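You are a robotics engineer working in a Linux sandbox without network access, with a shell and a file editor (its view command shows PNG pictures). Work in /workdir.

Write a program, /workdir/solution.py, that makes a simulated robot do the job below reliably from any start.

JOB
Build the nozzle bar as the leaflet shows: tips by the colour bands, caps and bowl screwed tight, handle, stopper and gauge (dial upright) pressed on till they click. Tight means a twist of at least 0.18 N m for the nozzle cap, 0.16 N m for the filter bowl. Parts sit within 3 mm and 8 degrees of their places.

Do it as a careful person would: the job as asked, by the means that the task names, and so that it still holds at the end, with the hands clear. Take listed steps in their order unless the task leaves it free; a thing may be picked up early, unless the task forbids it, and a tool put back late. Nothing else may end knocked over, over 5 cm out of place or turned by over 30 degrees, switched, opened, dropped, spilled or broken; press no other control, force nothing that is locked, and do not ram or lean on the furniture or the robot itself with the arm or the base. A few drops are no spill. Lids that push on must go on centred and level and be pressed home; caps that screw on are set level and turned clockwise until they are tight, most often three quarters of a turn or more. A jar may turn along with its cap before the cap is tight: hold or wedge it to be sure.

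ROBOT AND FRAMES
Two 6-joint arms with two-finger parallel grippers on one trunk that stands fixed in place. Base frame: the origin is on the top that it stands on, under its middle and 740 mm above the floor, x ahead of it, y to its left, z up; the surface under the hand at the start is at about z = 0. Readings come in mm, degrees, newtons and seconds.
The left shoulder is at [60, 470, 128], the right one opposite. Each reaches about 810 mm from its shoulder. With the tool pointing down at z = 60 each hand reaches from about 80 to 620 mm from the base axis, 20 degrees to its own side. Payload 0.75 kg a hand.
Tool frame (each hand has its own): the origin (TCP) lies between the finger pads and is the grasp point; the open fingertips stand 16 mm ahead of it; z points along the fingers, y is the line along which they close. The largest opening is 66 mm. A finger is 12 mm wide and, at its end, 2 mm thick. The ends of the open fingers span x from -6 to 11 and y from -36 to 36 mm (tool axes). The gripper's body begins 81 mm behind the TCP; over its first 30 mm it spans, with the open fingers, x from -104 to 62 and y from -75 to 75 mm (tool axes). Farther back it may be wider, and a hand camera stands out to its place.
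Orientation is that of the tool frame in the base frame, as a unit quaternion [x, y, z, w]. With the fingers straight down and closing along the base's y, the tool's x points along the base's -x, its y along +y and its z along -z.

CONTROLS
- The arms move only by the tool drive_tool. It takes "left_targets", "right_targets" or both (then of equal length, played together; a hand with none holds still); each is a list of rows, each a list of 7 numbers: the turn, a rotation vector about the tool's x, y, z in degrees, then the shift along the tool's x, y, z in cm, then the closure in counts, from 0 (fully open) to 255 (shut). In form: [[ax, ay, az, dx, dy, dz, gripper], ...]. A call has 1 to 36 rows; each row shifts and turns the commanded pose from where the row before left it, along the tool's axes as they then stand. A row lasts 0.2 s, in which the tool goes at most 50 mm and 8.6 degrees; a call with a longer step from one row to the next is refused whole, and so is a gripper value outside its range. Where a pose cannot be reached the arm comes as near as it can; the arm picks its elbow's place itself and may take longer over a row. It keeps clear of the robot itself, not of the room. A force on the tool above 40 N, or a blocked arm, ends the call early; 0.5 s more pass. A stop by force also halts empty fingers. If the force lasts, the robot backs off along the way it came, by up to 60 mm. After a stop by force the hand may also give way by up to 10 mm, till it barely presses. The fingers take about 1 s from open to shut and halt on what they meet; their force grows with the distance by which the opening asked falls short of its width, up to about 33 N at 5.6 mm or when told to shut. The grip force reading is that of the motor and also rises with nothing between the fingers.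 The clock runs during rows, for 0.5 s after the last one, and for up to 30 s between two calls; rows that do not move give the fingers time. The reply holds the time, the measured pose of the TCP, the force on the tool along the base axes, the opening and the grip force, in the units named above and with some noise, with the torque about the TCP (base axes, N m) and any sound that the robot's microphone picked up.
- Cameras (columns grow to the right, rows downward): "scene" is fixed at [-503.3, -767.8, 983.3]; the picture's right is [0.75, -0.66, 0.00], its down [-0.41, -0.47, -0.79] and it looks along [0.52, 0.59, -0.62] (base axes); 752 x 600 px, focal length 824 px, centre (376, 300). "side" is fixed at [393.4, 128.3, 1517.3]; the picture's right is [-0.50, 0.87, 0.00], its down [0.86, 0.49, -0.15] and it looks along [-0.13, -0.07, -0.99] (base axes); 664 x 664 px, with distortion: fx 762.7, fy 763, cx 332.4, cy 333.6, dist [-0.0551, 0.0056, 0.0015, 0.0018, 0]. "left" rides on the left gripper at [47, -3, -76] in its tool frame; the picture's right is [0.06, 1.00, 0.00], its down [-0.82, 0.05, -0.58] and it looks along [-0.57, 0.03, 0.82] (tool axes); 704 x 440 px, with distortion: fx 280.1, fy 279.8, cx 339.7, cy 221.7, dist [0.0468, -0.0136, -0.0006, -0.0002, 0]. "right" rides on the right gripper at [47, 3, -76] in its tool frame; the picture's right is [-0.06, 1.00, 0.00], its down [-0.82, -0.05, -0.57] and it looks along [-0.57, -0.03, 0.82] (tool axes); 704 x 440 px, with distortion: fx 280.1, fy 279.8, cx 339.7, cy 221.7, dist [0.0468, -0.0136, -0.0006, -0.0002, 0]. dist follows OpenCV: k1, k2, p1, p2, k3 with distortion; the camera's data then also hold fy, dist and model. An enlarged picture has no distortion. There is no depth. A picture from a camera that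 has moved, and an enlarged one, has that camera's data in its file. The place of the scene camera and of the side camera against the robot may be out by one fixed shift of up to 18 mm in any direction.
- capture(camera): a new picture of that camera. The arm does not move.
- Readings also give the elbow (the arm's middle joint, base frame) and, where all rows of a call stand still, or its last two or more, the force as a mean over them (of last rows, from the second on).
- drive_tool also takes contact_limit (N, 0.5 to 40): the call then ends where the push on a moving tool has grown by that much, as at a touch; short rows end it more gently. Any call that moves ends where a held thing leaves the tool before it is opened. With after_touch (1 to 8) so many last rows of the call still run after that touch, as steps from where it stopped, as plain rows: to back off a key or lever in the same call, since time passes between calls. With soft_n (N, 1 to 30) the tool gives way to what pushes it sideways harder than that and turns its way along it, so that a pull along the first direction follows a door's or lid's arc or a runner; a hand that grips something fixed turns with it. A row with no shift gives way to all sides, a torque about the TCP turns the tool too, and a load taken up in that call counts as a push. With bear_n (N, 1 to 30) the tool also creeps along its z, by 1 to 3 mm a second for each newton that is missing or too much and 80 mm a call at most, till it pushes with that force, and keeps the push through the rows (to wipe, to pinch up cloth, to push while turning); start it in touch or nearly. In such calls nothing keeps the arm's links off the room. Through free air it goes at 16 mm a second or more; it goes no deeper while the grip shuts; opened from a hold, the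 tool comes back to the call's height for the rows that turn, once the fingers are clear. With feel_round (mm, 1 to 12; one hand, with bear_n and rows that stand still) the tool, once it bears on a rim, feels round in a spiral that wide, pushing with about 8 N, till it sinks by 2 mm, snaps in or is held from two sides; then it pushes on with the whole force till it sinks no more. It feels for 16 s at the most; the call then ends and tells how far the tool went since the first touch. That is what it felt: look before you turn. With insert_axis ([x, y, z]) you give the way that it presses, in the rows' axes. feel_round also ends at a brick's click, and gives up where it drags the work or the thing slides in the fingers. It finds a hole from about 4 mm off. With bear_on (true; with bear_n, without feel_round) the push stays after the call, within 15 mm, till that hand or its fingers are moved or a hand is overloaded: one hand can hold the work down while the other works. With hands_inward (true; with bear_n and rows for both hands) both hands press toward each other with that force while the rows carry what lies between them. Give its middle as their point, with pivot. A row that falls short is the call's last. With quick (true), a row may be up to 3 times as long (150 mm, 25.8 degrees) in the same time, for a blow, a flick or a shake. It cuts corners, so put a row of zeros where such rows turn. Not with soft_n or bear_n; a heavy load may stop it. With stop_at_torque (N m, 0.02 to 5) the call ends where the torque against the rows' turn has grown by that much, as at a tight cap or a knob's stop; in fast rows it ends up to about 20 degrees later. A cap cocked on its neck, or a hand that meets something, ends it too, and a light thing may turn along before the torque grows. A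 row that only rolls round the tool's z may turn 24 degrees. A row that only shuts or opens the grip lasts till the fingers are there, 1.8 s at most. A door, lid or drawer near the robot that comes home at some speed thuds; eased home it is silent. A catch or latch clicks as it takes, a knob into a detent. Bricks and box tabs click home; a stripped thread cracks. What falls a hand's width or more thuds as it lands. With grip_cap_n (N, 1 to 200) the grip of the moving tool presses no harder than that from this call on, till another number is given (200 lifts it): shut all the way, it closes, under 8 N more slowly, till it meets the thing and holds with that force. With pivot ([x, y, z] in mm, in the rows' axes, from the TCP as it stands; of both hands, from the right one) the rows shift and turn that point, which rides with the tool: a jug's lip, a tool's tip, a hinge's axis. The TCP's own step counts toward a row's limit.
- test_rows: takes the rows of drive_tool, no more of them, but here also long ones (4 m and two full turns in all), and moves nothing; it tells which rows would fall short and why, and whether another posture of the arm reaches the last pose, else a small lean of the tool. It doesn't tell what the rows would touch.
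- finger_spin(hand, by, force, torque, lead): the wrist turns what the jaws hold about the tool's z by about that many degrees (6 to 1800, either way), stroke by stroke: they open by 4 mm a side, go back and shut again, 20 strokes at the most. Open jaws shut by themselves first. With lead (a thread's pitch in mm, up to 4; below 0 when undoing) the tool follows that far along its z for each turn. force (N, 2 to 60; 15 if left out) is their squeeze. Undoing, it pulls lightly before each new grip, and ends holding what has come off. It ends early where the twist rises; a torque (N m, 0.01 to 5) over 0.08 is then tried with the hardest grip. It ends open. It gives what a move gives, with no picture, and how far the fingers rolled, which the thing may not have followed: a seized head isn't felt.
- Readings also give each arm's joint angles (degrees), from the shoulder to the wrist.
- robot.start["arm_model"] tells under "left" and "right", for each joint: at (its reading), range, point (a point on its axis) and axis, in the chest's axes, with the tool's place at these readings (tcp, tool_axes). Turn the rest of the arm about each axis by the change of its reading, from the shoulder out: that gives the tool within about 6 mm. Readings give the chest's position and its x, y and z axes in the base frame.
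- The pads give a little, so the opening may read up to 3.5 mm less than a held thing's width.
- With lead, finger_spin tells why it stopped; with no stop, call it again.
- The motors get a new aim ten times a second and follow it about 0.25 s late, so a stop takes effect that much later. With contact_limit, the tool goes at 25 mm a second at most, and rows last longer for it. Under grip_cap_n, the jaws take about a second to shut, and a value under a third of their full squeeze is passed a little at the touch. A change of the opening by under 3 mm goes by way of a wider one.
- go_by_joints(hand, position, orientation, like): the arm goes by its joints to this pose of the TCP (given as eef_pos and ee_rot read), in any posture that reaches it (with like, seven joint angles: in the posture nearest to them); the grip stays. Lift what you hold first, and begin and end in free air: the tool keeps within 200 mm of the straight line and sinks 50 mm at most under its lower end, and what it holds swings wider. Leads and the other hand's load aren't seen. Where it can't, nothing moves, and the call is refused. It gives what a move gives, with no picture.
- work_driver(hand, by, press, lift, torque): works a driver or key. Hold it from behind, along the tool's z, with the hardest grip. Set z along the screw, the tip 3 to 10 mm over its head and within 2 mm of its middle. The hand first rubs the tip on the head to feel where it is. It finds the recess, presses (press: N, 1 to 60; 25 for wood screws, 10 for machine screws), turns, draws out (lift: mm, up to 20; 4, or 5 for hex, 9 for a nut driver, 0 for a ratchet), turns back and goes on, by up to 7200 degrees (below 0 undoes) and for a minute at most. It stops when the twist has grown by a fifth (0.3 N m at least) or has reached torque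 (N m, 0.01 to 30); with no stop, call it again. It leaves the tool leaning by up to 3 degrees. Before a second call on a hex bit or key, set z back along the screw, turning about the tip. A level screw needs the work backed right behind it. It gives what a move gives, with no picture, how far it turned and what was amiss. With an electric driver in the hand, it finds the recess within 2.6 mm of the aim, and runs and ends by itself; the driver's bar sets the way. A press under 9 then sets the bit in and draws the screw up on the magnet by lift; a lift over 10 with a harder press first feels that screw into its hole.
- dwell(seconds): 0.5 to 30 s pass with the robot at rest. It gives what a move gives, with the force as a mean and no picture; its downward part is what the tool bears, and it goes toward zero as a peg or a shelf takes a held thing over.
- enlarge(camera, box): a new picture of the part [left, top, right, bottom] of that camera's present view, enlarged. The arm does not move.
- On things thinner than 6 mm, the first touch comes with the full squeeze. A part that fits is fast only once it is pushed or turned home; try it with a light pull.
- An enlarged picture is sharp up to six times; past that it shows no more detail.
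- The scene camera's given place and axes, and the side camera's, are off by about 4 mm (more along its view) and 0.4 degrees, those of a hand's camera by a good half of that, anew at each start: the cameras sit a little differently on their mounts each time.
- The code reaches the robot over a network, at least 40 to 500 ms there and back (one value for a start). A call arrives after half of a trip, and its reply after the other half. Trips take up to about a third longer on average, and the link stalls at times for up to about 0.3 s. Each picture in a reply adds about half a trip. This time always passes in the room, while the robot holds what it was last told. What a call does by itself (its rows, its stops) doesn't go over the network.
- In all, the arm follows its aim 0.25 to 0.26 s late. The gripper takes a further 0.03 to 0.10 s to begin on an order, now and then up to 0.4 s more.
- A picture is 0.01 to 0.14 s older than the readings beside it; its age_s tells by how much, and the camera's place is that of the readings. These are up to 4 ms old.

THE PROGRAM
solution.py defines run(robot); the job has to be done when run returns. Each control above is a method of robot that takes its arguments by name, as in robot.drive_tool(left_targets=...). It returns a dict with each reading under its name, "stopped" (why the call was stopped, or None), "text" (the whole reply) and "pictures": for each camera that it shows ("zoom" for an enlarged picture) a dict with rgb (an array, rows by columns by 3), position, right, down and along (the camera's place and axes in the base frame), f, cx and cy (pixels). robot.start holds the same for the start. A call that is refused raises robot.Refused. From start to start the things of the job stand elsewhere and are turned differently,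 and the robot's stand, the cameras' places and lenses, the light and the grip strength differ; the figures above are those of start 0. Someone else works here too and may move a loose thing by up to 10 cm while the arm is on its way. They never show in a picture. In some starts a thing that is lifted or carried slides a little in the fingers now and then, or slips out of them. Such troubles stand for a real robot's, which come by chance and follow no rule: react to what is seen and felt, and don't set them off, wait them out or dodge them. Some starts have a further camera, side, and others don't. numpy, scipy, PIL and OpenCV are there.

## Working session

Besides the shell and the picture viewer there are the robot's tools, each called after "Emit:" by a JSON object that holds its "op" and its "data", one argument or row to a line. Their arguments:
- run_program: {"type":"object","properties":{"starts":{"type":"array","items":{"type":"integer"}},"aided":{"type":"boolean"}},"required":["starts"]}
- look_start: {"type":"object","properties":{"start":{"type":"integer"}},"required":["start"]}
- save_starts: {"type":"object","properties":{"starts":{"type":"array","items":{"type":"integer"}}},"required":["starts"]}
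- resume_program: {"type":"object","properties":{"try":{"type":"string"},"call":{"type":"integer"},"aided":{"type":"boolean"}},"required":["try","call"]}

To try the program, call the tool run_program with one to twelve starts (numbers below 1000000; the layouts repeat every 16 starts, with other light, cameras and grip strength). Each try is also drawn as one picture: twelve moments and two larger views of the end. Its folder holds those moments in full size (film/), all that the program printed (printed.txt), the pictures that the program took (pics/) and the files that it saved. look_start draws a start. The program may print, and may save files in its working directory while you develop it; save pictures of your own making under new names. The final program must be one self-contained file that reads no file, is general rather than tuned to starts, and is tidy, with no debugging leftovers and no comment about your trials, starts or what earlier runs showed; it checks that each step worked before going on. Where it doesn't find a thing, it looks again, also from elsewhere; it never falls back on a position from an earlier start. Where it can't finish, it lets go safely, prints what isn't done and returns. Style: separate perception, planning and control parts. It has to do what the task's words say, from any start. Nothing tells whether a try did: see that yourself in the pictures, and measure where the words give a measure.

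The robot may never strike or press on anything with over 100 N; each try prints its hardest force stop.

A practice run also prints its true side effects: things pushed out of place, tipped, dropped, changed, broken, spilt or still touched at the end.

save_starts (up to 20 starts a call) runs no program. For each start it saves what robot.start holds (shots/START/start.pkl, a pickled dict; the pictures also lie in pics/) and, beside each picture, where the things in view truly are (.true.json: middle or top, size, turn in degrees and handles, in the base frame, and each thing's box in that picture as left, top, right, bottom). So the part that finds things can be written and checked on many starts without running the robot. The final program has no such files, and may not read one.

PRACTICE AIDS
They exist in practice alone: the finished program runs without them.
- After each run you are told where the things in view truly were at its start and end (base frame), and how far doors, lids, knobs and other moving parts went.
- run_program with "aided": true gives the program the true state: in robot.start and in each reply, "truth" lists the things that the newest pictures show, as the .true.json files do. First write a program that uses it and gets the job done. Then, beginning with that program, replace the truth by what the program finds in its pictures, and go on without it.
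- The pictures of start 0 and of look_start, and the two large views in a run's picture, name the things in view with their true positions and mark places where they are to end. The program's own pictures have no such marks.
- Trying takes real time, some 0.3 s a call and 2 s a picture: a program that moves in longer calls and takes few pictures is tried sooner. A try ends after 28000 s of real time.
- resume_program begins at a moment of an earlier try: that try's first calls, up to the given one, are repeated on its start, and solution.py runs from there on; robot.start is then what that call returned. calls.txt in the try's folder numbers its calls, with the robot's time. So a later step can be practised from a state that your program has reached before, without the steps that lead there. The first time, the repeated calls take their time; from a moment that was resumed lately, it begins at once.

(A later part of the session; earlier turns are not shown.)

```bash
cd /workdir && cat src/40_fit* src/50_survey*
```

```text
# ======================================================================================
# Perception: pictures, and fitting a model's edges to them
# ======================================================================================

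def tone(rgb):
    """Logarithmic lightness and two colour shares; shade changes mainly the first."""
    red, green, blue = rgb[..., 0], rgb[..., 1], rgb[..., 2]
    top = np.maximum(np.maximum(red, green), np.maximum(blue, 0))
    light = np.log(0.5 * top + np.maximum(red + green + blue, 0) / 6 + 15)
    return np.stack([light, (red - green) / (top + 35), (blue - green) / (top + 35)], -1)


def likeness(seen, expected, light=0.45):
    """From 0 to 1: how well seen tones agree with expected ones."""
    off = seen - expected
    width = 0.07 + 0.13 * np.hypot(expected[..., 1], expected[..., 2]) + 0.08 * (expected[..., 0] < 4.3)
    miss = (off[..., 0] / light) ** 2 + (off[..., 1] ** 2 + off[..., 2] ** 2) / width ** 2
    return 1 / (1 + (miss / 4) ** 2)


def paint_map(tones, *paints):
    """How much each pixel looks like one of these paints, lit from above or from the side."""
    return np.max([likeness(tones, tone(colour).astype(np.float32))
                   for paint in paints for colour in PALETTE[PAINT[paint]]], axis=0)


def table_colour(rgb, guess=None):
    """The table's colour in a picture: the commonest one that is near the guess."""
    pixels = cv2.resize(rgb, None, fx=0.2, fy=0.2, interpolation=cv2.INTER_AREA).reshape(-1, 3)
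    tones = tone(pixels.astype(float))
    colour = TABLE_COLOUR if guess is None else guess
    for width in (0.15, 0.08, 0.05) if guess is None else (0.05,):
        alike = (np.linalg.norm(tones[:, 1:] - tone(colour)[1:], axis=1) < width) & (tones[:, 0] > 4.4)
        if alike.mean() > 0.03:
            lit = tones[:, 0] >= np.quantile(tones[alike, 0], 0.3)
            colour = np.median(pixels[alike & lit], axis=0)
    return colour


class View:
    """A picture without distortion, balanced on the table's colour, with the camera's pose in the
    world and the solids that ride in front of its lens."""

    def __init__(self, picture, table=None):
        rgb = picture["rgb"]
        self.size = np.array(rgb.shape[1::-1])
        self.focal = np.array([picture["f"], picture.get("fy", picture["f"])], float)
        self.centre = np.array([picture["cx"], picture["cy"]], float) - 0.5
        self.table = table_colour(rgb, table)
        if np.any(picture.get("dist", 0)):
            K = np.array([[self.focal[0], 0, self.centre[0]], [0, self.focal[1], self.centre[1]], [0, 0, 1]])
            zoom = 1 + max(picture["dist"][0], 0)
            self.focal *= zoom
            maps = cv2.initUndistortRectifyMap(K, np.array(picture["dist"], float), None, K * (zoom, zoom, 1),
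                                               rgb.shape[1::-1], cv2.CV_32FC1)
            rgb = cv2.remap(rgb, *maps, cv2.INTER_CUBIC, borderMode=cv2.BORDER_REPLICATE)
        gain = (TABLE_COLOUR / self.table).astype(np.float32)
        self.rgb = cv2.GaussianBlur(rgb * gain, (0, 0), 0.6)
        axes = np.array([picture["right"], picture["down"], picture["along"]], float).T
        self.camera = frame(picture["position"], Rotation.from_matrix(axes).as_matrix())
        self.riders = []

    @property
    def eye(self):
        return self.camera[:3, 3]

    def local(self, points):
        return (np.asarray(points, float) - self.eye) @ self.camera[:3, :3]

    def pixels(self, points):
        """Where points of the world appear."""
        local = self.local(points)
        return local[..., :2] / np.maximum(local[..., 2:], 1) * self.focal + self.centre

    def scale(self, points):
        """Pixels for a millimetre at these points."""
        return self.focal[0] / np.maximum(self.local(points)[..., 2], 20)

    def rays(self, pixels):
        flat = (np.asarray(pixels, float) - self.centre) / self.focal
        return unit(np.concatenate([flat, np.ones_like(flat[..., :1])], -1)) @ self.camera[:3, :3].T

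    def ground(self, pixel, height):
        """The point at this height that appears at the pixel."""
        ray = self.rays(pixel)
        return self.eye + ray * (height - self.eye[2]) / min(ray[2], -0.05)

    def cast(self, scene, rays):
        return cast(scene + [(solid, self.camera @ T) for solid, T in self.riders], self.eye, rays)

    def without(self, scene):
        """A copy in which these solids and the riders are painted over with the table's colour."""
        pixels = np.stack(np.meshgrid(*(np.arange(0, size, 4) for size in self.size)), -1)
        covered = np.uint8(self.cast(scene, self.rays(pixels).reshape(-1, 3))[3] >= 0).reshape(pixels.shape[:2])
        covered = cv2.resize(cv2.dilate(covered, np.ones((3, 3))), self.rgb.shape[1::-1])
        view = copy.copy(self)
        view.rgb = np.where(covered[..., None], np.float32(TABLE_COLOUR), self.rgb)
        return view

    def looks_down_on(self, point):
        """Whether a point is seen steeply enough to tell where on the table it lies."""
        return unit(point - self.eye)[2] < -0.35

    def holds(self, pixels, margin=3):
        return ((pixels >= margin) & (pixels <= self.size - 1 - margin)).all(-1)

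    def colours(self, pixels):
        """The colours at a grid of pixels."""
        return cv2.remap(self.rgb, pixels.astype(np.float32), None, cv2.INTER_LINEAR,
                         borderMode=cv2.BORDER_REPLICATE)


def expected_tone(paint, normal):
    lit = np.clip(normal[:, 2:], -0.3, 1)
    return tone(PALETTE[paint, 0] * lit + PALETTE[paint, 1] * (1 - lit))


class Outline:
    """The edges of a model that other solids don't hide in a view: points in the model's axes,
    directions across the edges in the picture, and for both sides the tone expected and whether
    it is the model's own. Distances across the edges count in grains: so many pixels as the model
    may be out by."""

    def __init__(self, view, solids, pose, others, density, slack):
        self.view = view
        own = placed(solids, pose)
        scene = own + others
        points, directions = [], []
        for solid, T in own:
            spacing = max(density / view.scale(carry(T, solid.middle)), 0.7)
            p, d = solid.edges(carry(inverse(T), view.eye), spacing)
            points.append(carry(T, p))
            directions.append(d @ T[:3, :3].T)
        points, directions = np.vstack(points), np.vstack(directions)
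        pixels = view.pixels(points)
        across = unit(view.pixels(points + 0.01 * directions) - pixels)[:, ::-1] * (1, -1)
        keep = view.holds(pixels) & (view.local(points)[:, 2] > 20)
        sight = points[keep] - view.eye
        keep[keep] = view.cast(scene, unit(sight))[0] > np.linalg.norm(sight, axis=1) - 1.0
        points, pixels, across = points[keep], pixels[keep], across[keep]

        def beside(offset):
            _, normal, paint, which = view.cast(scene, view.rays(pixels + offset * across))
            return expected_tone(paint, normal), (which >= 0) & (which < len(own))

        tones, is_own = (np.stack(pair, 1) for pair in zip(beside(-1.3), beside(1.3)))
        hair = 0.1 * view.scale(points)[:, None]
        keep = np.linalg.norm(beside(-hair)[0] - beside(hair)[0], axis=1) > 0.1
        keep &= (np.linalg.norm(tones[:, 0] - tones[:, 1], axis=1) > 0.12) & is_own.any(1)
        self.points, self.across = carry(inverse(pose), points[keep]), across[keep]
        self.tones, self.own = tones[keep], is_own[keep]
        self.grain = max(1.0, slack * np.median(view.scale(points))) if len(points) else 1.0
        self.spots = self.weights = None

    def places(self, pose):
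        return (self.view.pixels(carry(pose, self.points)) * self.across).sum(1) / self.grain

    def slopes(self, pose):
        """How each point moves across its edge with a small change of the pose."""
        p = self.view.local(carry(pose, self.points))
        pull = self.across * self.view.focal / p[:, 2:] / self.grain
        force = np.c_[pull, -(pull * p[:, :2]).sum(1) / p[:, 2]] @ self.view.camera[:3, :3].T @ pose[:3, :3]
        return np.c_[force, np.cross(self.points, force)]

    def find_edges(self, pose, reach, choices=5):
        """Notes, for each point, the likeliest edges in the picture within reach."""
        steps = int(reach * self.grain) + 4
        offsets = np.arange(-steps, steps + 1)
        grid = self.view.pixels(carry(pose, self.points))[:, None] + offsets[:, None] * self.across[:, None]
        along = self.across[:, None, ::-1] * (1, -1)
        strip = sum(self.view.colours(grid + way * along) for way in (-1, 0, 1)) / 3
        slope = np.linalg.norm(strip[:, 4:-2] - strip[:, 2:-4], axis=2)
        before, at, after = slope[:, :-2], slope[:, 1:-1], slope[:, 2:]
        tones = tone(strip)
        inner, outer = tones[:, 2:-6], tones[:, 6:-2]
        weight = ((at > before) & (at >= after)) * at ** 2 / (at ** 2 + 8 ** 2) * self.view.holds(grid[:, 4:-4])
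        for side, seen in enumerate((inner, outer)):
            floor = np.where(self.own[:, side], 0.03, 0.3)[:, None]
            weight = weight * (floor + (1 - floor) * likeness(seen, self.tones[:, side, None]))
        scale = (0.6, 1, 1)
        step, due = (inner - outer) * scale, (self.tones[:, 0] - self.tones[:, 1]) * scale
        agreement = np.clip((unit(step) * unit(due)[:, None]).sum(2), 0, 1)
        size = np.linalg.norm(step, axis=2) / np.linalg.norm(due, axis=1)[:, None]
        weight = weight * (0.1 + 0.9 * agreement ** 2) * np.minimum(size / 0.4, 1) ** 2
        best = np.argsort(-weight, axis=1)[:, :choices]
        fine = np.clip((after - before) / (2 * np.maximum(2 * at - before - after, 1e-6)), -0.5, 0.5)
        self.spots = np.take_along_axis(offsets[4:-4] + fine, best, 1) / self.grain + self.places(pose)[:, None]
        self.weights = np.take_along_axis(weight, best, 1)

    def gaps(self, pose):
        return self.spots - self.places(pose)[:, None]

    def support(self, gaps, width):
        """How well edges in the picture back each point; gaps lead from points to edges."""
        return (self.weights * np.exp(-0.5 * (gaps / width) ** 2)).max(-1)

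    def likeliest_change(self, pose, covariance, tries=600):
        """Of many changes drawn from the covariance, the one that the edges back best, and how coarse it is."""
        slopes = self.slopes(pose)
        values, vectors = np.linalg.eigh(covariance)
        root = vectors * np.sqrt(np.maximum(values, 0))
        motion = slopes @ root
        strengths, modes = np.linalg.eigh(motion.T @ motion / len(motion))
        strengths = np.sqrt(np.maximum(strengths, 0))
        width = max(1.5, 0.2 * strengths[-1], 0.5 * strengths[-4])
        draws = np.random.default_rng(0).normal(size=(tries, 6)) * (strengths > 0.7 * width) * 1.2
        draws[0] = 0
        changes = draws @ (root @ modes).T
        gaps = self.gaps(pose).astype(np.float32) - (changes @ slopes.T).astype(np.float32)[..., None]
        total = self.support(gaps, width).mean(1) - 0.004 * (draws ** 2).sum(1)
        return changes[total.argmax()], width


@dataclass
class Fit:
    """A model's pose in the world, what the picture alone tells about small changes of it, and
    the share of its outline that the picture backs."""
    pose: np.ndarray
    information: np.ndarray
    score: float = 0.0
    outline: Outline = None

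    @property
    def covariance(self):
        return np.linalg.inv(self.information + np.linalg.inv(spread(100, 30)))

    @property
    def count(self):
        return len(self.outline.points) if self.outline else 0


def fit(view, solids, guess, covariance, others=(), passes=3, density=5, slack=0.2):
    """Fits a model's edges to a view; the covariance is that of changes to the guessed pose."""
    prior = np.linalg.inv(covariance)
    pose, width, result = guess, 2.0, Fit(guess, np.zeros((6, 6)))
    for number in range(passes):
        line = Outline(view, solids, pose, list(others), density * (1.6 if number == 0 else 1), slack)
        if len(line.points) < 6:
            break
        if number == 0:
            slopes = line.slopes(pose)
            sway = np.sqrt(np.quantile(((slopes @ covariance) * slopes).sum(1), 0.8))
            line.find_edges(pose, np.clip(2.5 * sway, 4, 70))
            jump, width = line.likeliest_change(pose, covariance)
            pose = pose @ nudge(jump)
        else:
            line.find_edges(pose, 2.5 * width + 2)
        for sigma in np.geomspace(width, max(0.3 * width, 0.9), 6):
            gaps, slopes = line.gaps(pose), line.slopes(pose) / sigma
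            belief = line.weights * np.exp(-0.5 * (gaps / sigma) ** 2)
            belief /= belief.sum(1, keepdims=True) + 0.2
            information = slopes.T @ (slopes * belief.sum(1)[:, None]) / 4
            pull = slopes.T @ (belief * gaps).sum(1) / sigma / 4 - prior @ change(guess, pose)
            pose = pose @ nudge(np.linalg.solve(information + prior, pull))
        width = max(0.5 * width, 1.5)
        result = Fit(pose, information, float(line.support(line.gaps(pose), 1.3).mean()), line)
    return result


# ======================================================================================
# Perception: finding the fixed things
# ======================================================================================

TABLE_XS, TABLE_YS = (-60, 860), (-760, 760)
BAND_COLOURS = tuple(TIPS)


def best_placement(views, probes, headings, step):
    """The level pose at which a model's probes best match the views; a probe is (points, paints, weight)."""
    margin = 400
    xs, ys = (np.arange(low - margin, high + margin, step) for low, high in (TABLE_XS, TABLE_YS))
    ground = np.stack([*np.meshgrid(xs, ys, indexing="ij"), np.zeros((len(xs), len(ys)))], -1)
    inner, layers = margin // step, []
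    for points, paints, weight in probes:
        for height in np.unique(points[:, 2]):
            layer = 0
            for view in views:
                pixels = view.pixels(ground + height * EZ)
                layer = layer + paint_map(tone(view.colours(pixels)), *paints) * view.holds(pixels)
            layers.append((cv2.blur(layer, (2, 2)) * weight / len(points), points[points[:, 2] == height]))
    best = (-np.inf, None)
    for turn in headings:
        total = 0
        for layer, points in layers:
            for dx, dy in np.rint((points @ rot(EZ * turn).T)[:, :2] / step).astype(int) + inner:
                total = total + layer[dx:dx + len(xs) - 2 * inner, dy:dy + len(ys) - 2 * inner]
        i, j = np.unravel_index(total.argmax(), total.shape)
        if total[i, j] > best[0]:
            best = (total[i, j], frame((xs[i + inner], ys[j + inner], 0), rot(EZ * turn)))
    return best[1]


def grid(xs, ys, zs):
    return np.array(list(itertools.product(xs, ys, zs)), float)


def spot_bar(views):
    between = (-210, -140, -70, 0, 70, 140, 205)
    probes = [(grid((-13, 13), NECK_YS, [BAR_TOP]), BAND_COLOURS, 1.0),
              (grid([0], between, [BAR_TOP]), ["grey"], 1.0),
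              (grid([0], between, [BAR_TOP]), BAND_COLOURS, -1.0),
              (grid((-8, 8), [STOPPER_Y], [PORT_TOP]), ["red"], 0.3),
              (grid([0], (285, 298), [40]), ["brass"], 0.3)]
    return best_placement(views, probes, np.arange(-180, 180, 1.5) * DEG, 5)


def spot_rack(views):
    along = np.linspace(-1, 1, 12) * (RACK_HALF[1] - 8)
    probes = [(grid((-13, 13), along, [RACK_TOP]), ["white"], 1.0),
              (grid((-45, 45), along, [RACK_TOP]), ["white"], -1.0),
              (grid([0], np.array([-1, 1]) * (RACK_HALF[1] + 18), [RACK_TOP]), ["white"], -0.2)]
    return best_placement(views, probes, np.arange(-90, 90, 1.5) * DEG, 5)


def spot_leaflet(views):
    def on_sheet(ys, ups):
        return np.round([up * LEAFLET_UP + y * EY for y in ys for up in ups], 1)

    half, length = LEAFLET_HALF, LEAFLET_LENGTH
    across, upward = np.linspace(15 - half, half - 15, 5), np.linspace(15, length - 15, 4)
    probes = [(on_sheet(across, upward), ["white"], 2.0),
              (on_sheet((-half - 15, half + 15), upward), ["white"], -0.5),
              (on_sheet(across, (-15, length + 15)), ["white"], -0.5)]
    return best_placement(views, probes, np.arange(-60, 61, 3) * DEG, 8)


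def fit_about(view, solids, guess, covariance, step, others=()):
    """The fit of a large thing from a guess or, if that is poor, the best one from places round it."""
    fits = []
    for offset in sorted(grid((0, -step, step), (0, -step, step), [0]), key=np.linalg.norm):
        fits.append(fit(view, solids, guess @ frame(offset), covariance, others, passes=4))
        if fits[-1].score > 0.42:
            break
    return max(fits, key=lambda found: found.score * min(found.count, 150))


def fit_level(views, solids, pose, shift, turn_deg, others):
    """Fits a thing that stands level on the table to several views."""
    free = [0, 1, 5]
    for share in (1, 0.3):
        covariance = spread((shift * share, shift * share, 1.5), (0.3, 0.3, turn_deg * share))
        information, pull = np.linalg.inv(covariance), np.zeros(6)
        for view in views:
            found = fit(view, solids, pose, covariance, others)
            if found.score > 0.3:
                weight = np.linalg.inv(found.covariance + spread(1, 0.2))
                information, pull = information + weight, pull + weight @ change(pose, found.pose)
        x, y, turn = np.linalg.solve(information[np.ix_(free, free)], pull[free])
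        pose = pose @ frame((x, y, 0), rot(EZ * turn))
    return pose


def band_colours(views, bar):
    """The colour of the band at each neck, from the points of it that nothing hides."""
    scene, colours = placed(bar_solids(["grey"] * len(NECK_YS)), bar), []
    for y in NECK_YS:
        points = carry(bar, grid((-12, -8, 8, 12), (y - 11, y + 11), [BAR_TOP]))
        votes = np.zeros(len(BAND_COLOURS))
        for view in views:
            pixels, sights = view.pixels(points), points - view.eye
            clear = view.holds(pixels) & (view.cast(scene, unit(sights))[0] > np.linalg.norm(sights, axis=1) - 3)
            tones = tone(view.colours(pixels[None]))[0]
            votes += [paint_map(tones, colour) @ (clear * view.scale(points)) for colour in BAND_COLOURS]
        colours.append(BAND_COLOURS[votes.argmax()])
    return colours
```

```bash
cd /workdir && cat src/55_parts* src/57_world*
```

```text
# ======================================================================================
# Perception: the loose parts
# ======================================================================================

SPOTTED_PAINTS = sorted({kind.paint for kind in KINDS})


def blobs(view, known):
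    """Patches of a part's paint and size that the known solids don't explain: kinds and pixel."""
    stride = 2 if view.size[0] > 500 else 1
    tones = tone(view.rgb[::stride, ::stride])
    maps = np.array([paint_map(tones, paint) for paint in (*SPOTTED_PAINTS, "table", "grey")])
    labels = np.where(maps.max(0) > 0.4, maps.argmax(0), -1)
    pixels = np.stack(np.meshgrid(*(np.arange(0, size, 2 * stride) for size in view.size)), -1)
    _, _, behind, which = (a.reshape(*pixels.shape[:2], -1)[..., 0]
                           for a in view.cast(known, view.rays(pixels).reshape(-1, 3)))
    on_rack = np.isin(which, [number for number, (solid, _) in enumerate(known) if solid in RACK])
    for number, paint in enumerate(SPOTTED_PAINTS):
        hidden = (cv2.dilate(np.uint8((which >= 0) & ~on_rack), np.ones((3, 3)))
                  | cv2.dilate(np.uint8(behind == PAINT[paint]), np.ones((5, 5))))
        hidden = cv2.resize(hidden, labels.shape[::-1], interpolation=cv2.INTER_NEAREST)
        mask = cv2.morphologyEx(np.uint8((labels == number) & (hidden == 0)), cv2.MORPH_CLOSE, np.ones((3, 3)))
        _, _, stats, middles = cv2.connectedComponentsWithStats(mask)
        kinds = [kind for kind in KINDS if kind.paint == paint]
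        for count, pixel in zip(stats[1:, cv2.CC_STAT_AREA], middles[1:] * stride):
            point = view.ground(pixel, 15)
            area = count * (stride / view.scale(point)) ** 2
            on_table = TABLE_XS[0] < point[0] < TABLE_XS[1] and TABLE_YS[0] < point[1] < TABLE_YS[1]
            if (on_table and view.looks_down_on(point) and view.scale(point) > 0.5 and count > 5
                    and 0.1 * kinds[0].width ** 2 < area < 7 * max(kind.reach for kind in kinds) ** 2):
                yield kinds, pixel


class Patch:
    """A square of a view about a point: for each paint, how much better than the known solids it
    explains each cell."""
    CELLS = 24

    def __init__(self, view, point, half, known):
        self.view, self.step = view, half / self.CELLS * view.scale(point)
        offsets = np.arange(-self.CELLS, self.CELLS + 1) * self.step
        pixels = view.pixels(point) + np.stack(np.meshgrid(offsets, offsets), -1)
        self.rays, self.shape = view.rays(pixels).reshape(-1, 3), pixels.shape[:2]
        depth, _, behind, _ = view.cast(known, self.rays)
        tones = tone(view.colours(pixels))
        like = np.array([paint_map(tones, paint) for paint in PAINTS], np.float32)
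        self.clear = view.holds(pixels) & (depth.reshape(self.shape) > np.linalg.norm(point - view.eye) - 8)
        self.gains = (like - np.take_along_axis(like, behind.reshape(1, *self.shape), 0)) * self.clear

    def paints(self, part):
        _, _, paint, which = cast(part.solids, self.view.eye, self.rays)
        return np.where(which >= 0, paint, -1).reshape(self.shape)

    def gain(self, part):
        """By how many cells a part explains the patch better, and that as a share of its own cells."""
        paints = self.paints(part)
        cells = paints >= 0
        gain = np.take_along_axis(self.gains, paints[None], 0)[0][cells].sum()
        return gain, gain / max((cells & self.clear).sum(), 0.6 * cells.sum(), 1)

    def spill(self, part):
        """The share of the cells round a part that show its paint too."""
        cells = np.uint8(self.paints(part) >= 0)
        width = 1 + 2 * int(np.ceil(2 / self.step))
        inner, outer = (cv2.dilate(cells, np.ones((size, size))) for size in (width, width + 4))
        ring = (outer > inner) & self.clear
        return (self.gains[PAINT[part.kind.paint]][ring] > 0.3).sum() / (ring.sum() + 1)

    def slide(self, part, reach):
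        """Slides a part along the table to where it explains the patch best; tells its gain there."""
        paints = self.paints(part)
        total = sum(cv2.filter2D(self.gains[paint], -1, np.float32(paints == paint), borderType=cv2.BORDER_CONSTANT)
                    for paint in np.unique(paints[paints >= 0])) + np.zeros(self.shape)
        offsets = np.stack(np.meshgrid(*[np.arange(-self.CELLS, self.CELLS + 1)] * 2), -1) * self.step
        total[np.linalg.norm(offsets, axis=2) > reach * self.view.scale(part.middle)] = -np.inf
        best = np.unravel_index(total.argmax(), self.shape)
        middle = self.view.ground(self.view.pixels(part.middle) + offsets[best], part.middle[2])
        part.pose = frame(middle - part.middle) @ part.pose
        return total[best]


def resting_poses(kind):
    for tilt_deg in kind.tilts:
        count = 1 if tilt_deg % 180 == 0 else 16
        turns = np.arange(12) * np.pi / 12 if kind is HANDLE and count == 1 else np.arange(count) * 2 * np.pi / count
        yield from (kind.resting(tilt_deg, turn) for turn in turns)


def stands(part):
    return tilt(part.pose) < 12 * DEG


def refit(view, part, others, shift=2.5):
    """Fits a resting part's edges; one that doesn't stand may lean on something."""
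    level = abs(part.pose[2, 2]) > np.cos(12 * DEG)
    covariance = (spread_at(part.pose, frame(part.middle), (shift, shift, 2), (0.8, 0.8, 3 * shift)) if level
                  else spread_at(part.pose, frame(part.middle), (shift, shift, 2.5), (5, 5, 3 * shift)))
    return fit(view, part.kind.solids, part.pose, covariance, others, slack=part.kind.slack)


def beside_rack(rack, point):
    return RACK[0].distance(carry(inverse(rack), [(*point[:2], 5)]))[0]


def recognise(view, pixel, kinds, known, rack, closely=False):
    """The part, of one of these kinds and resting in any way, that a view shows near a pixel."""
    choices, apart = (9, 20 * DEG) if closely else (2, 40 * DEG)
    reach = max(kind.reach for kind in kinds)
    patch = Patch(view, view.ground(pixel, 15), 2 * reach + 8, known)
    guesses = []
    for kind in kinds:
        for pose in resting_poses(kind):
            for floor in (0, kind.pocket if pose[2, 2] > 0.9 else RACK_TOP):
                height = carry(pose, kind.middle)[2] + floor
                point = view.ground(pixel, height)
                if floor == 0 or beside_rack(rack, point) < reach:
                    part = Part(kind, frame((*point[:2], floor)) @ pose, np.linalg.norm(point - view.eye))
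                    gain = patch.slide(part, reach + 6)
                    if (beside_rack(rack, part.middle) < -2) == (floor > 0):
                        guesses.append((gain * (1.1 if stands(part) else 1), part))
    guesses.sort(key=lambda guess: -guess[0])
    tried, matches = [], []
    for gain, part in guesses:
        alike = any(other.kind is part.kind and angle_between(other.pose[:3, 2], part.pose[:3, 2]) < apart
                    and (part.kind is not HANDLE or abs(other.pose[:3, 1] @ part.pose[:3, 1]) > np.cos(apart))
                    for other in tried)
        if alike or len(tried) == choices or gain <= max(0.6 * guesses[0][0], 0):
            continue
        tried.append(part)
        found = refit(view, part, known)
        if closely:
            middle = carry(found.pose, part.kind.middle)
            back = view.ground(view.pixels(middle), part.middle[2]) - middle
            found = refit(view, Part(part.kind, frame(back) @ found.pose), known)
        part = Part(part.kind, found.pose, part.seen_from)
        gain, share = patch.gain(part)
        least_score = 0.15 if closely and share > 0.45 else 0.27
        if share > 0.2 and found.score > least_score and found.count >= 20 and patch.spill(part) < 0.2:
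            matches.append((gain / guesses[0][0], (found.score - 0.25) * found.count + (5 if closely else 12) * stands(part),
                            found.count, part))
    count = np.mean([match[2] for match in matches]) if matches else 1
    return max(matches, key=lambda match: match[0] + match[1] / count, default=[None])[-1]


def pocket_is_filled(view, rack, known):
    """Whether the stopper, which is as white as the rack, covers its pocket; None if that isn't seen."""
    middle = rack @ frame((0, STOPPER_POCKET_Y, RACK_TOP))
    hole, rim = carry(middle, grid((-3, 0, 3), (-3, 0, 3), [0])), carry(middle, grid((-18, 18), (-15, 0, 15), [0]))
    pixels = view.pixels(hole)
    depths = view.cast(known, view.rays(pixels))[0] - np.linalg.norm(hole - view.eye, axis=1)
    if not (view.holds(pixels, 15).all() and view.looks_down_on(hole[0])
            and depths.min() > -3 and view.scale(hole[0]) > 0.75):
        return None
    inside, outside = (tone(view.colours(view.pixels(points)[None]))[0] for points in (hole, rim))
    if np.abs(inside[:, 1:]).max() > 0.2:
        return None
    return bool(np.quantile(inside[:, 0], 0.2) > np.quantile(outside[:, 0], 0.7) - 0.45)


def is_gone(view, part, known):
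    """Whether a view shows just the table and the known solids about where a part should be."""
    if not (view.holds(view.pixels(part.middle), 20) and view.looks_down_on(part.middle)
            and view.scale(part.middle) > 0.6):
        return False
    doubt = 0.03 * np.linalg.norm(part.middle - view.eye)
    patch = Patch(view, part.middle, part.kind.reach + doubt + 4, known)
    cells = patch.paints(part) >= 0
    return bool((patch.clear & cells).sum() > 0.8 * cells.sum()
                and patch.slide(Part(part.kind, part.pose), doubt) < -0.35 * cells.sum())


def dial_turn(view, pose):
    """How far about the gauge's axis the top of the dial's print lies from the pose's x, if it is legible."""
    angles = np.arange(360) * DEG
    if angle_between(pose[:3, 2], view.eye - carry(pose, GAUGE.height * EZ)) > 70 * DEG:
        return None

    def ring(radii):
        points = np.stack([np.outer(radii, np.cos(angles)), np.outer(radii, np.sin(angles)),
                           np.full((len(radii), 360), GAUGE.height)], -1)
        return tone(view.colours(view.pixels(carry(pose, points)))).mean(0)

    def smooth(values, width):
        return cv2.GaussianBlur(np.tile(values, 3)[None], (0, 0), width)[0, 360:720]

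    redness = smooth(ring(np.linspace(4, 8.5, 8))[:, 1], 4)
    if redness.max() - np.median(redness) < 0.08:
        return None
    turn = angles[redness.argmax()] - 135 * DEG
    light = ring(np.linspace(16.3, 18.2, 4))[:, 0]
    ticks = ((smooth(light, 6) - light) * np.exp(16j * angles)).sum()
    return turn + np.clip(wrap(np.angle(ticks) / 16 - turn, 22.5 * DEG), -6 * DEG, 6 * DEG)


def read_dial(view, part):
    """Turns a gauge's pose about its axis so that its x points to the top of the dial's print."""
    turn = dial_turn(view, part.pose) if part.kind is GAUGE else None
    if turn is not None:
        part.pose, part.dial_read = part.pose @ frame(R=rot(EZ * turn)), True


def is_turned_right(part, bar):
    """Whether a gauge's print is upright from the bar's front, or a handle's wings lie along the bar."""
    turn, turns = heading((inverse(bar) @ part.pose)[:3, 0]), part.kind.turns
    return not turns or part.turn_known and abs(wrap(turn, 2 * np.pi / turns)) < 4 * DEG


class World:
    """What is known of the table: the fixed things, the parts in the bar and the loose parts."""

    def __init__(self):
        self.base = np.eye(4)
        self.bar = self.bands = self.bar_model = self.rack = self.leaflet = None
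        self.fitted, self.loose, self.mirages = [], [], []

    # ----- the fixed things

    def spot_bar(self, views):
        self.bar = spot_bar(views)
        self.read_bands(views)

    def read_bands(self, views):
        self.bands = band_colours(views, self.bar)
        self.bar_model = bar_solids(self.bands)

    def spot_furniture(self, views):
        views = [view.without(placed(self.bar_model, self.bar)) for view in views]
        self.leaflet = spot_leaflet(views)
        rack = spot_rack([view.without(placed(LEAFLET, self.leaflet)) for view in views])
        self.rack = rack @ frame(R=rot(EZ * np.pi * (rack[:3, 1] @ self.bar[:3, 1] < 0)))

    def fit_furniture(self, views):
        self.read_bands(views)
        self.spot_furniture(views)
        bar = placed(self.bar_model, self.bar)
        self.rack = fit_level(views, RACK, self.rack, 8, 1.5, bar)
        self.leaflet = fit_level(views, LEAFLET, self.leaflet, 15, 4, bar)

    def follow_rack(self, view):
        """Keeps up with the rack, which may get pushed along with what stands in it."""
        others = [entry for entry in self.solids() if entry[0] not in RACK]
        if len(Outline(view, RACK, self.rack, others, 5, 0.2).points) > 120:
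            found = fit_about(view, RACK, self.rack, spread((6, 6, 1.5), (0.3, 0.3, 1.5)), 20, others)
            level = frame((*found.pose[:2, 3], 0), rot(EZ * heading(found.pose[:3, 0])))
            if found.score > 0.42 and np.linalg.norm(change(self.rack, level) * (1, 1, 0, 0, 0, 200)) > 4:
                for part in self.loose:
                    if beside_rack(self.rack, part.middle) < 0:
                        part.pose = level @ inverse(self.rack) @ part.pose
                self.rack = level

    @property
    def furniture(self):
        return [entry for solids, pose in ((ROBOT, self.base), (RACK, self.rack), (LEAFLET, self.leaflet))
                if pose is not None for entry in placed(solids, pose)]

    def solids(self, without=None, loose=True):
        parts = self.fitted + (self.loose if loose else [])
        return (self.furniture + placed(self.bar_model, self.bar)
                + [entry for part in parts if part is not without for entry in part.solids])

    def fit_bar(self, view, covariance, others=(), guess=None):
        parts = [entry for part in self.fitted + self.loose for entry in part.solids]
        return fit(view, self.bar_model, self.bar if guess is None else guess, covariance,
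                   self.furniture + parts + list(others))

    # ----- the parts

    def forget(self, part):
        self.loose = [other for other in self.loose if other is not part]
        self.fitted = [other for other in self.fitted if other is not part]

    def is_plausible(self, part):
        """Whether a loose part can be where it seems: within reach, not inside a fixed thing, and
        not where a close look has twice shown none."""
        fixed = [entry for entry in self.solids(loose=False) if entry[0] not in RACK]
        points = np.vstack([carry(part.pose, part.kind.corners), part.middle])
        return (min(np.linalg.norm(part.middle - carry(self.base, foot)) for foot in ARM_FEET) < 760
                and distance_to(fixed, points).min() > -7
                and sum(other.kind is part.kind and np.linalg.norm(other.middle - part.middle) < 40
                        for other in self.mirages) < 2)

    def note(self, part):
        """Adds a loose part, unless a nearer camera has seen one in that place."""
        rivals = [other for other in self.loose
                  if np.linalg.norm(other.middle - part.middle) < 0.5 * (other.kind.width + part.kind.width)]
        if all(other.seen_from > part.seen_from for other in rivals):
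            self.loose = [other for other in self.loose if other not in rivals] + [part]

    def in_pocket(self, part):
        return part.kind is STOPPER and np.linalg.norm(change(self.rack @ STOPPER_POCKET, part.pose)[:3]) < 8

    def take_stock(self, view):
        """Brings the list of loose parts up to date with a view."""
        self.follow_rack(view)
        fixed = self.solids(loose=False)
        self.loose = [part for part in self.loose if not is_gone(view, part, fixed)]
        filled = pocket_is_filled(view, self.rack, fixed)
        if filled is not None:
            self.loose = [part for part in self.loose if not self.in_pocket(part)]
            self.loose += [Part(STOPPER, self.rack @ STOPPER_POCKET, 0)] if filled else []
        for kinds, pixel in blobs(view, fixed):
            if not any(part.kind in kinds and part.seen_from < np.linalg.norm(part.middle - view.eye) + 20
                       and np.linalg.norm(view.ground(pixel, part.middle[2]) - part.middle)
                       < part.kind.reach + 0.025 * np.linalg.norm(part.middle - view.eye)
                       for part in self.loose):
                others = [entry for part in self.loose if part.kind not in kinds for entry in part.solids]
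                part = recognise(view, pixel, kinds, fixed + others, self.rack)
                if part and self.is_plausible(part):
                    self.note(part)
```

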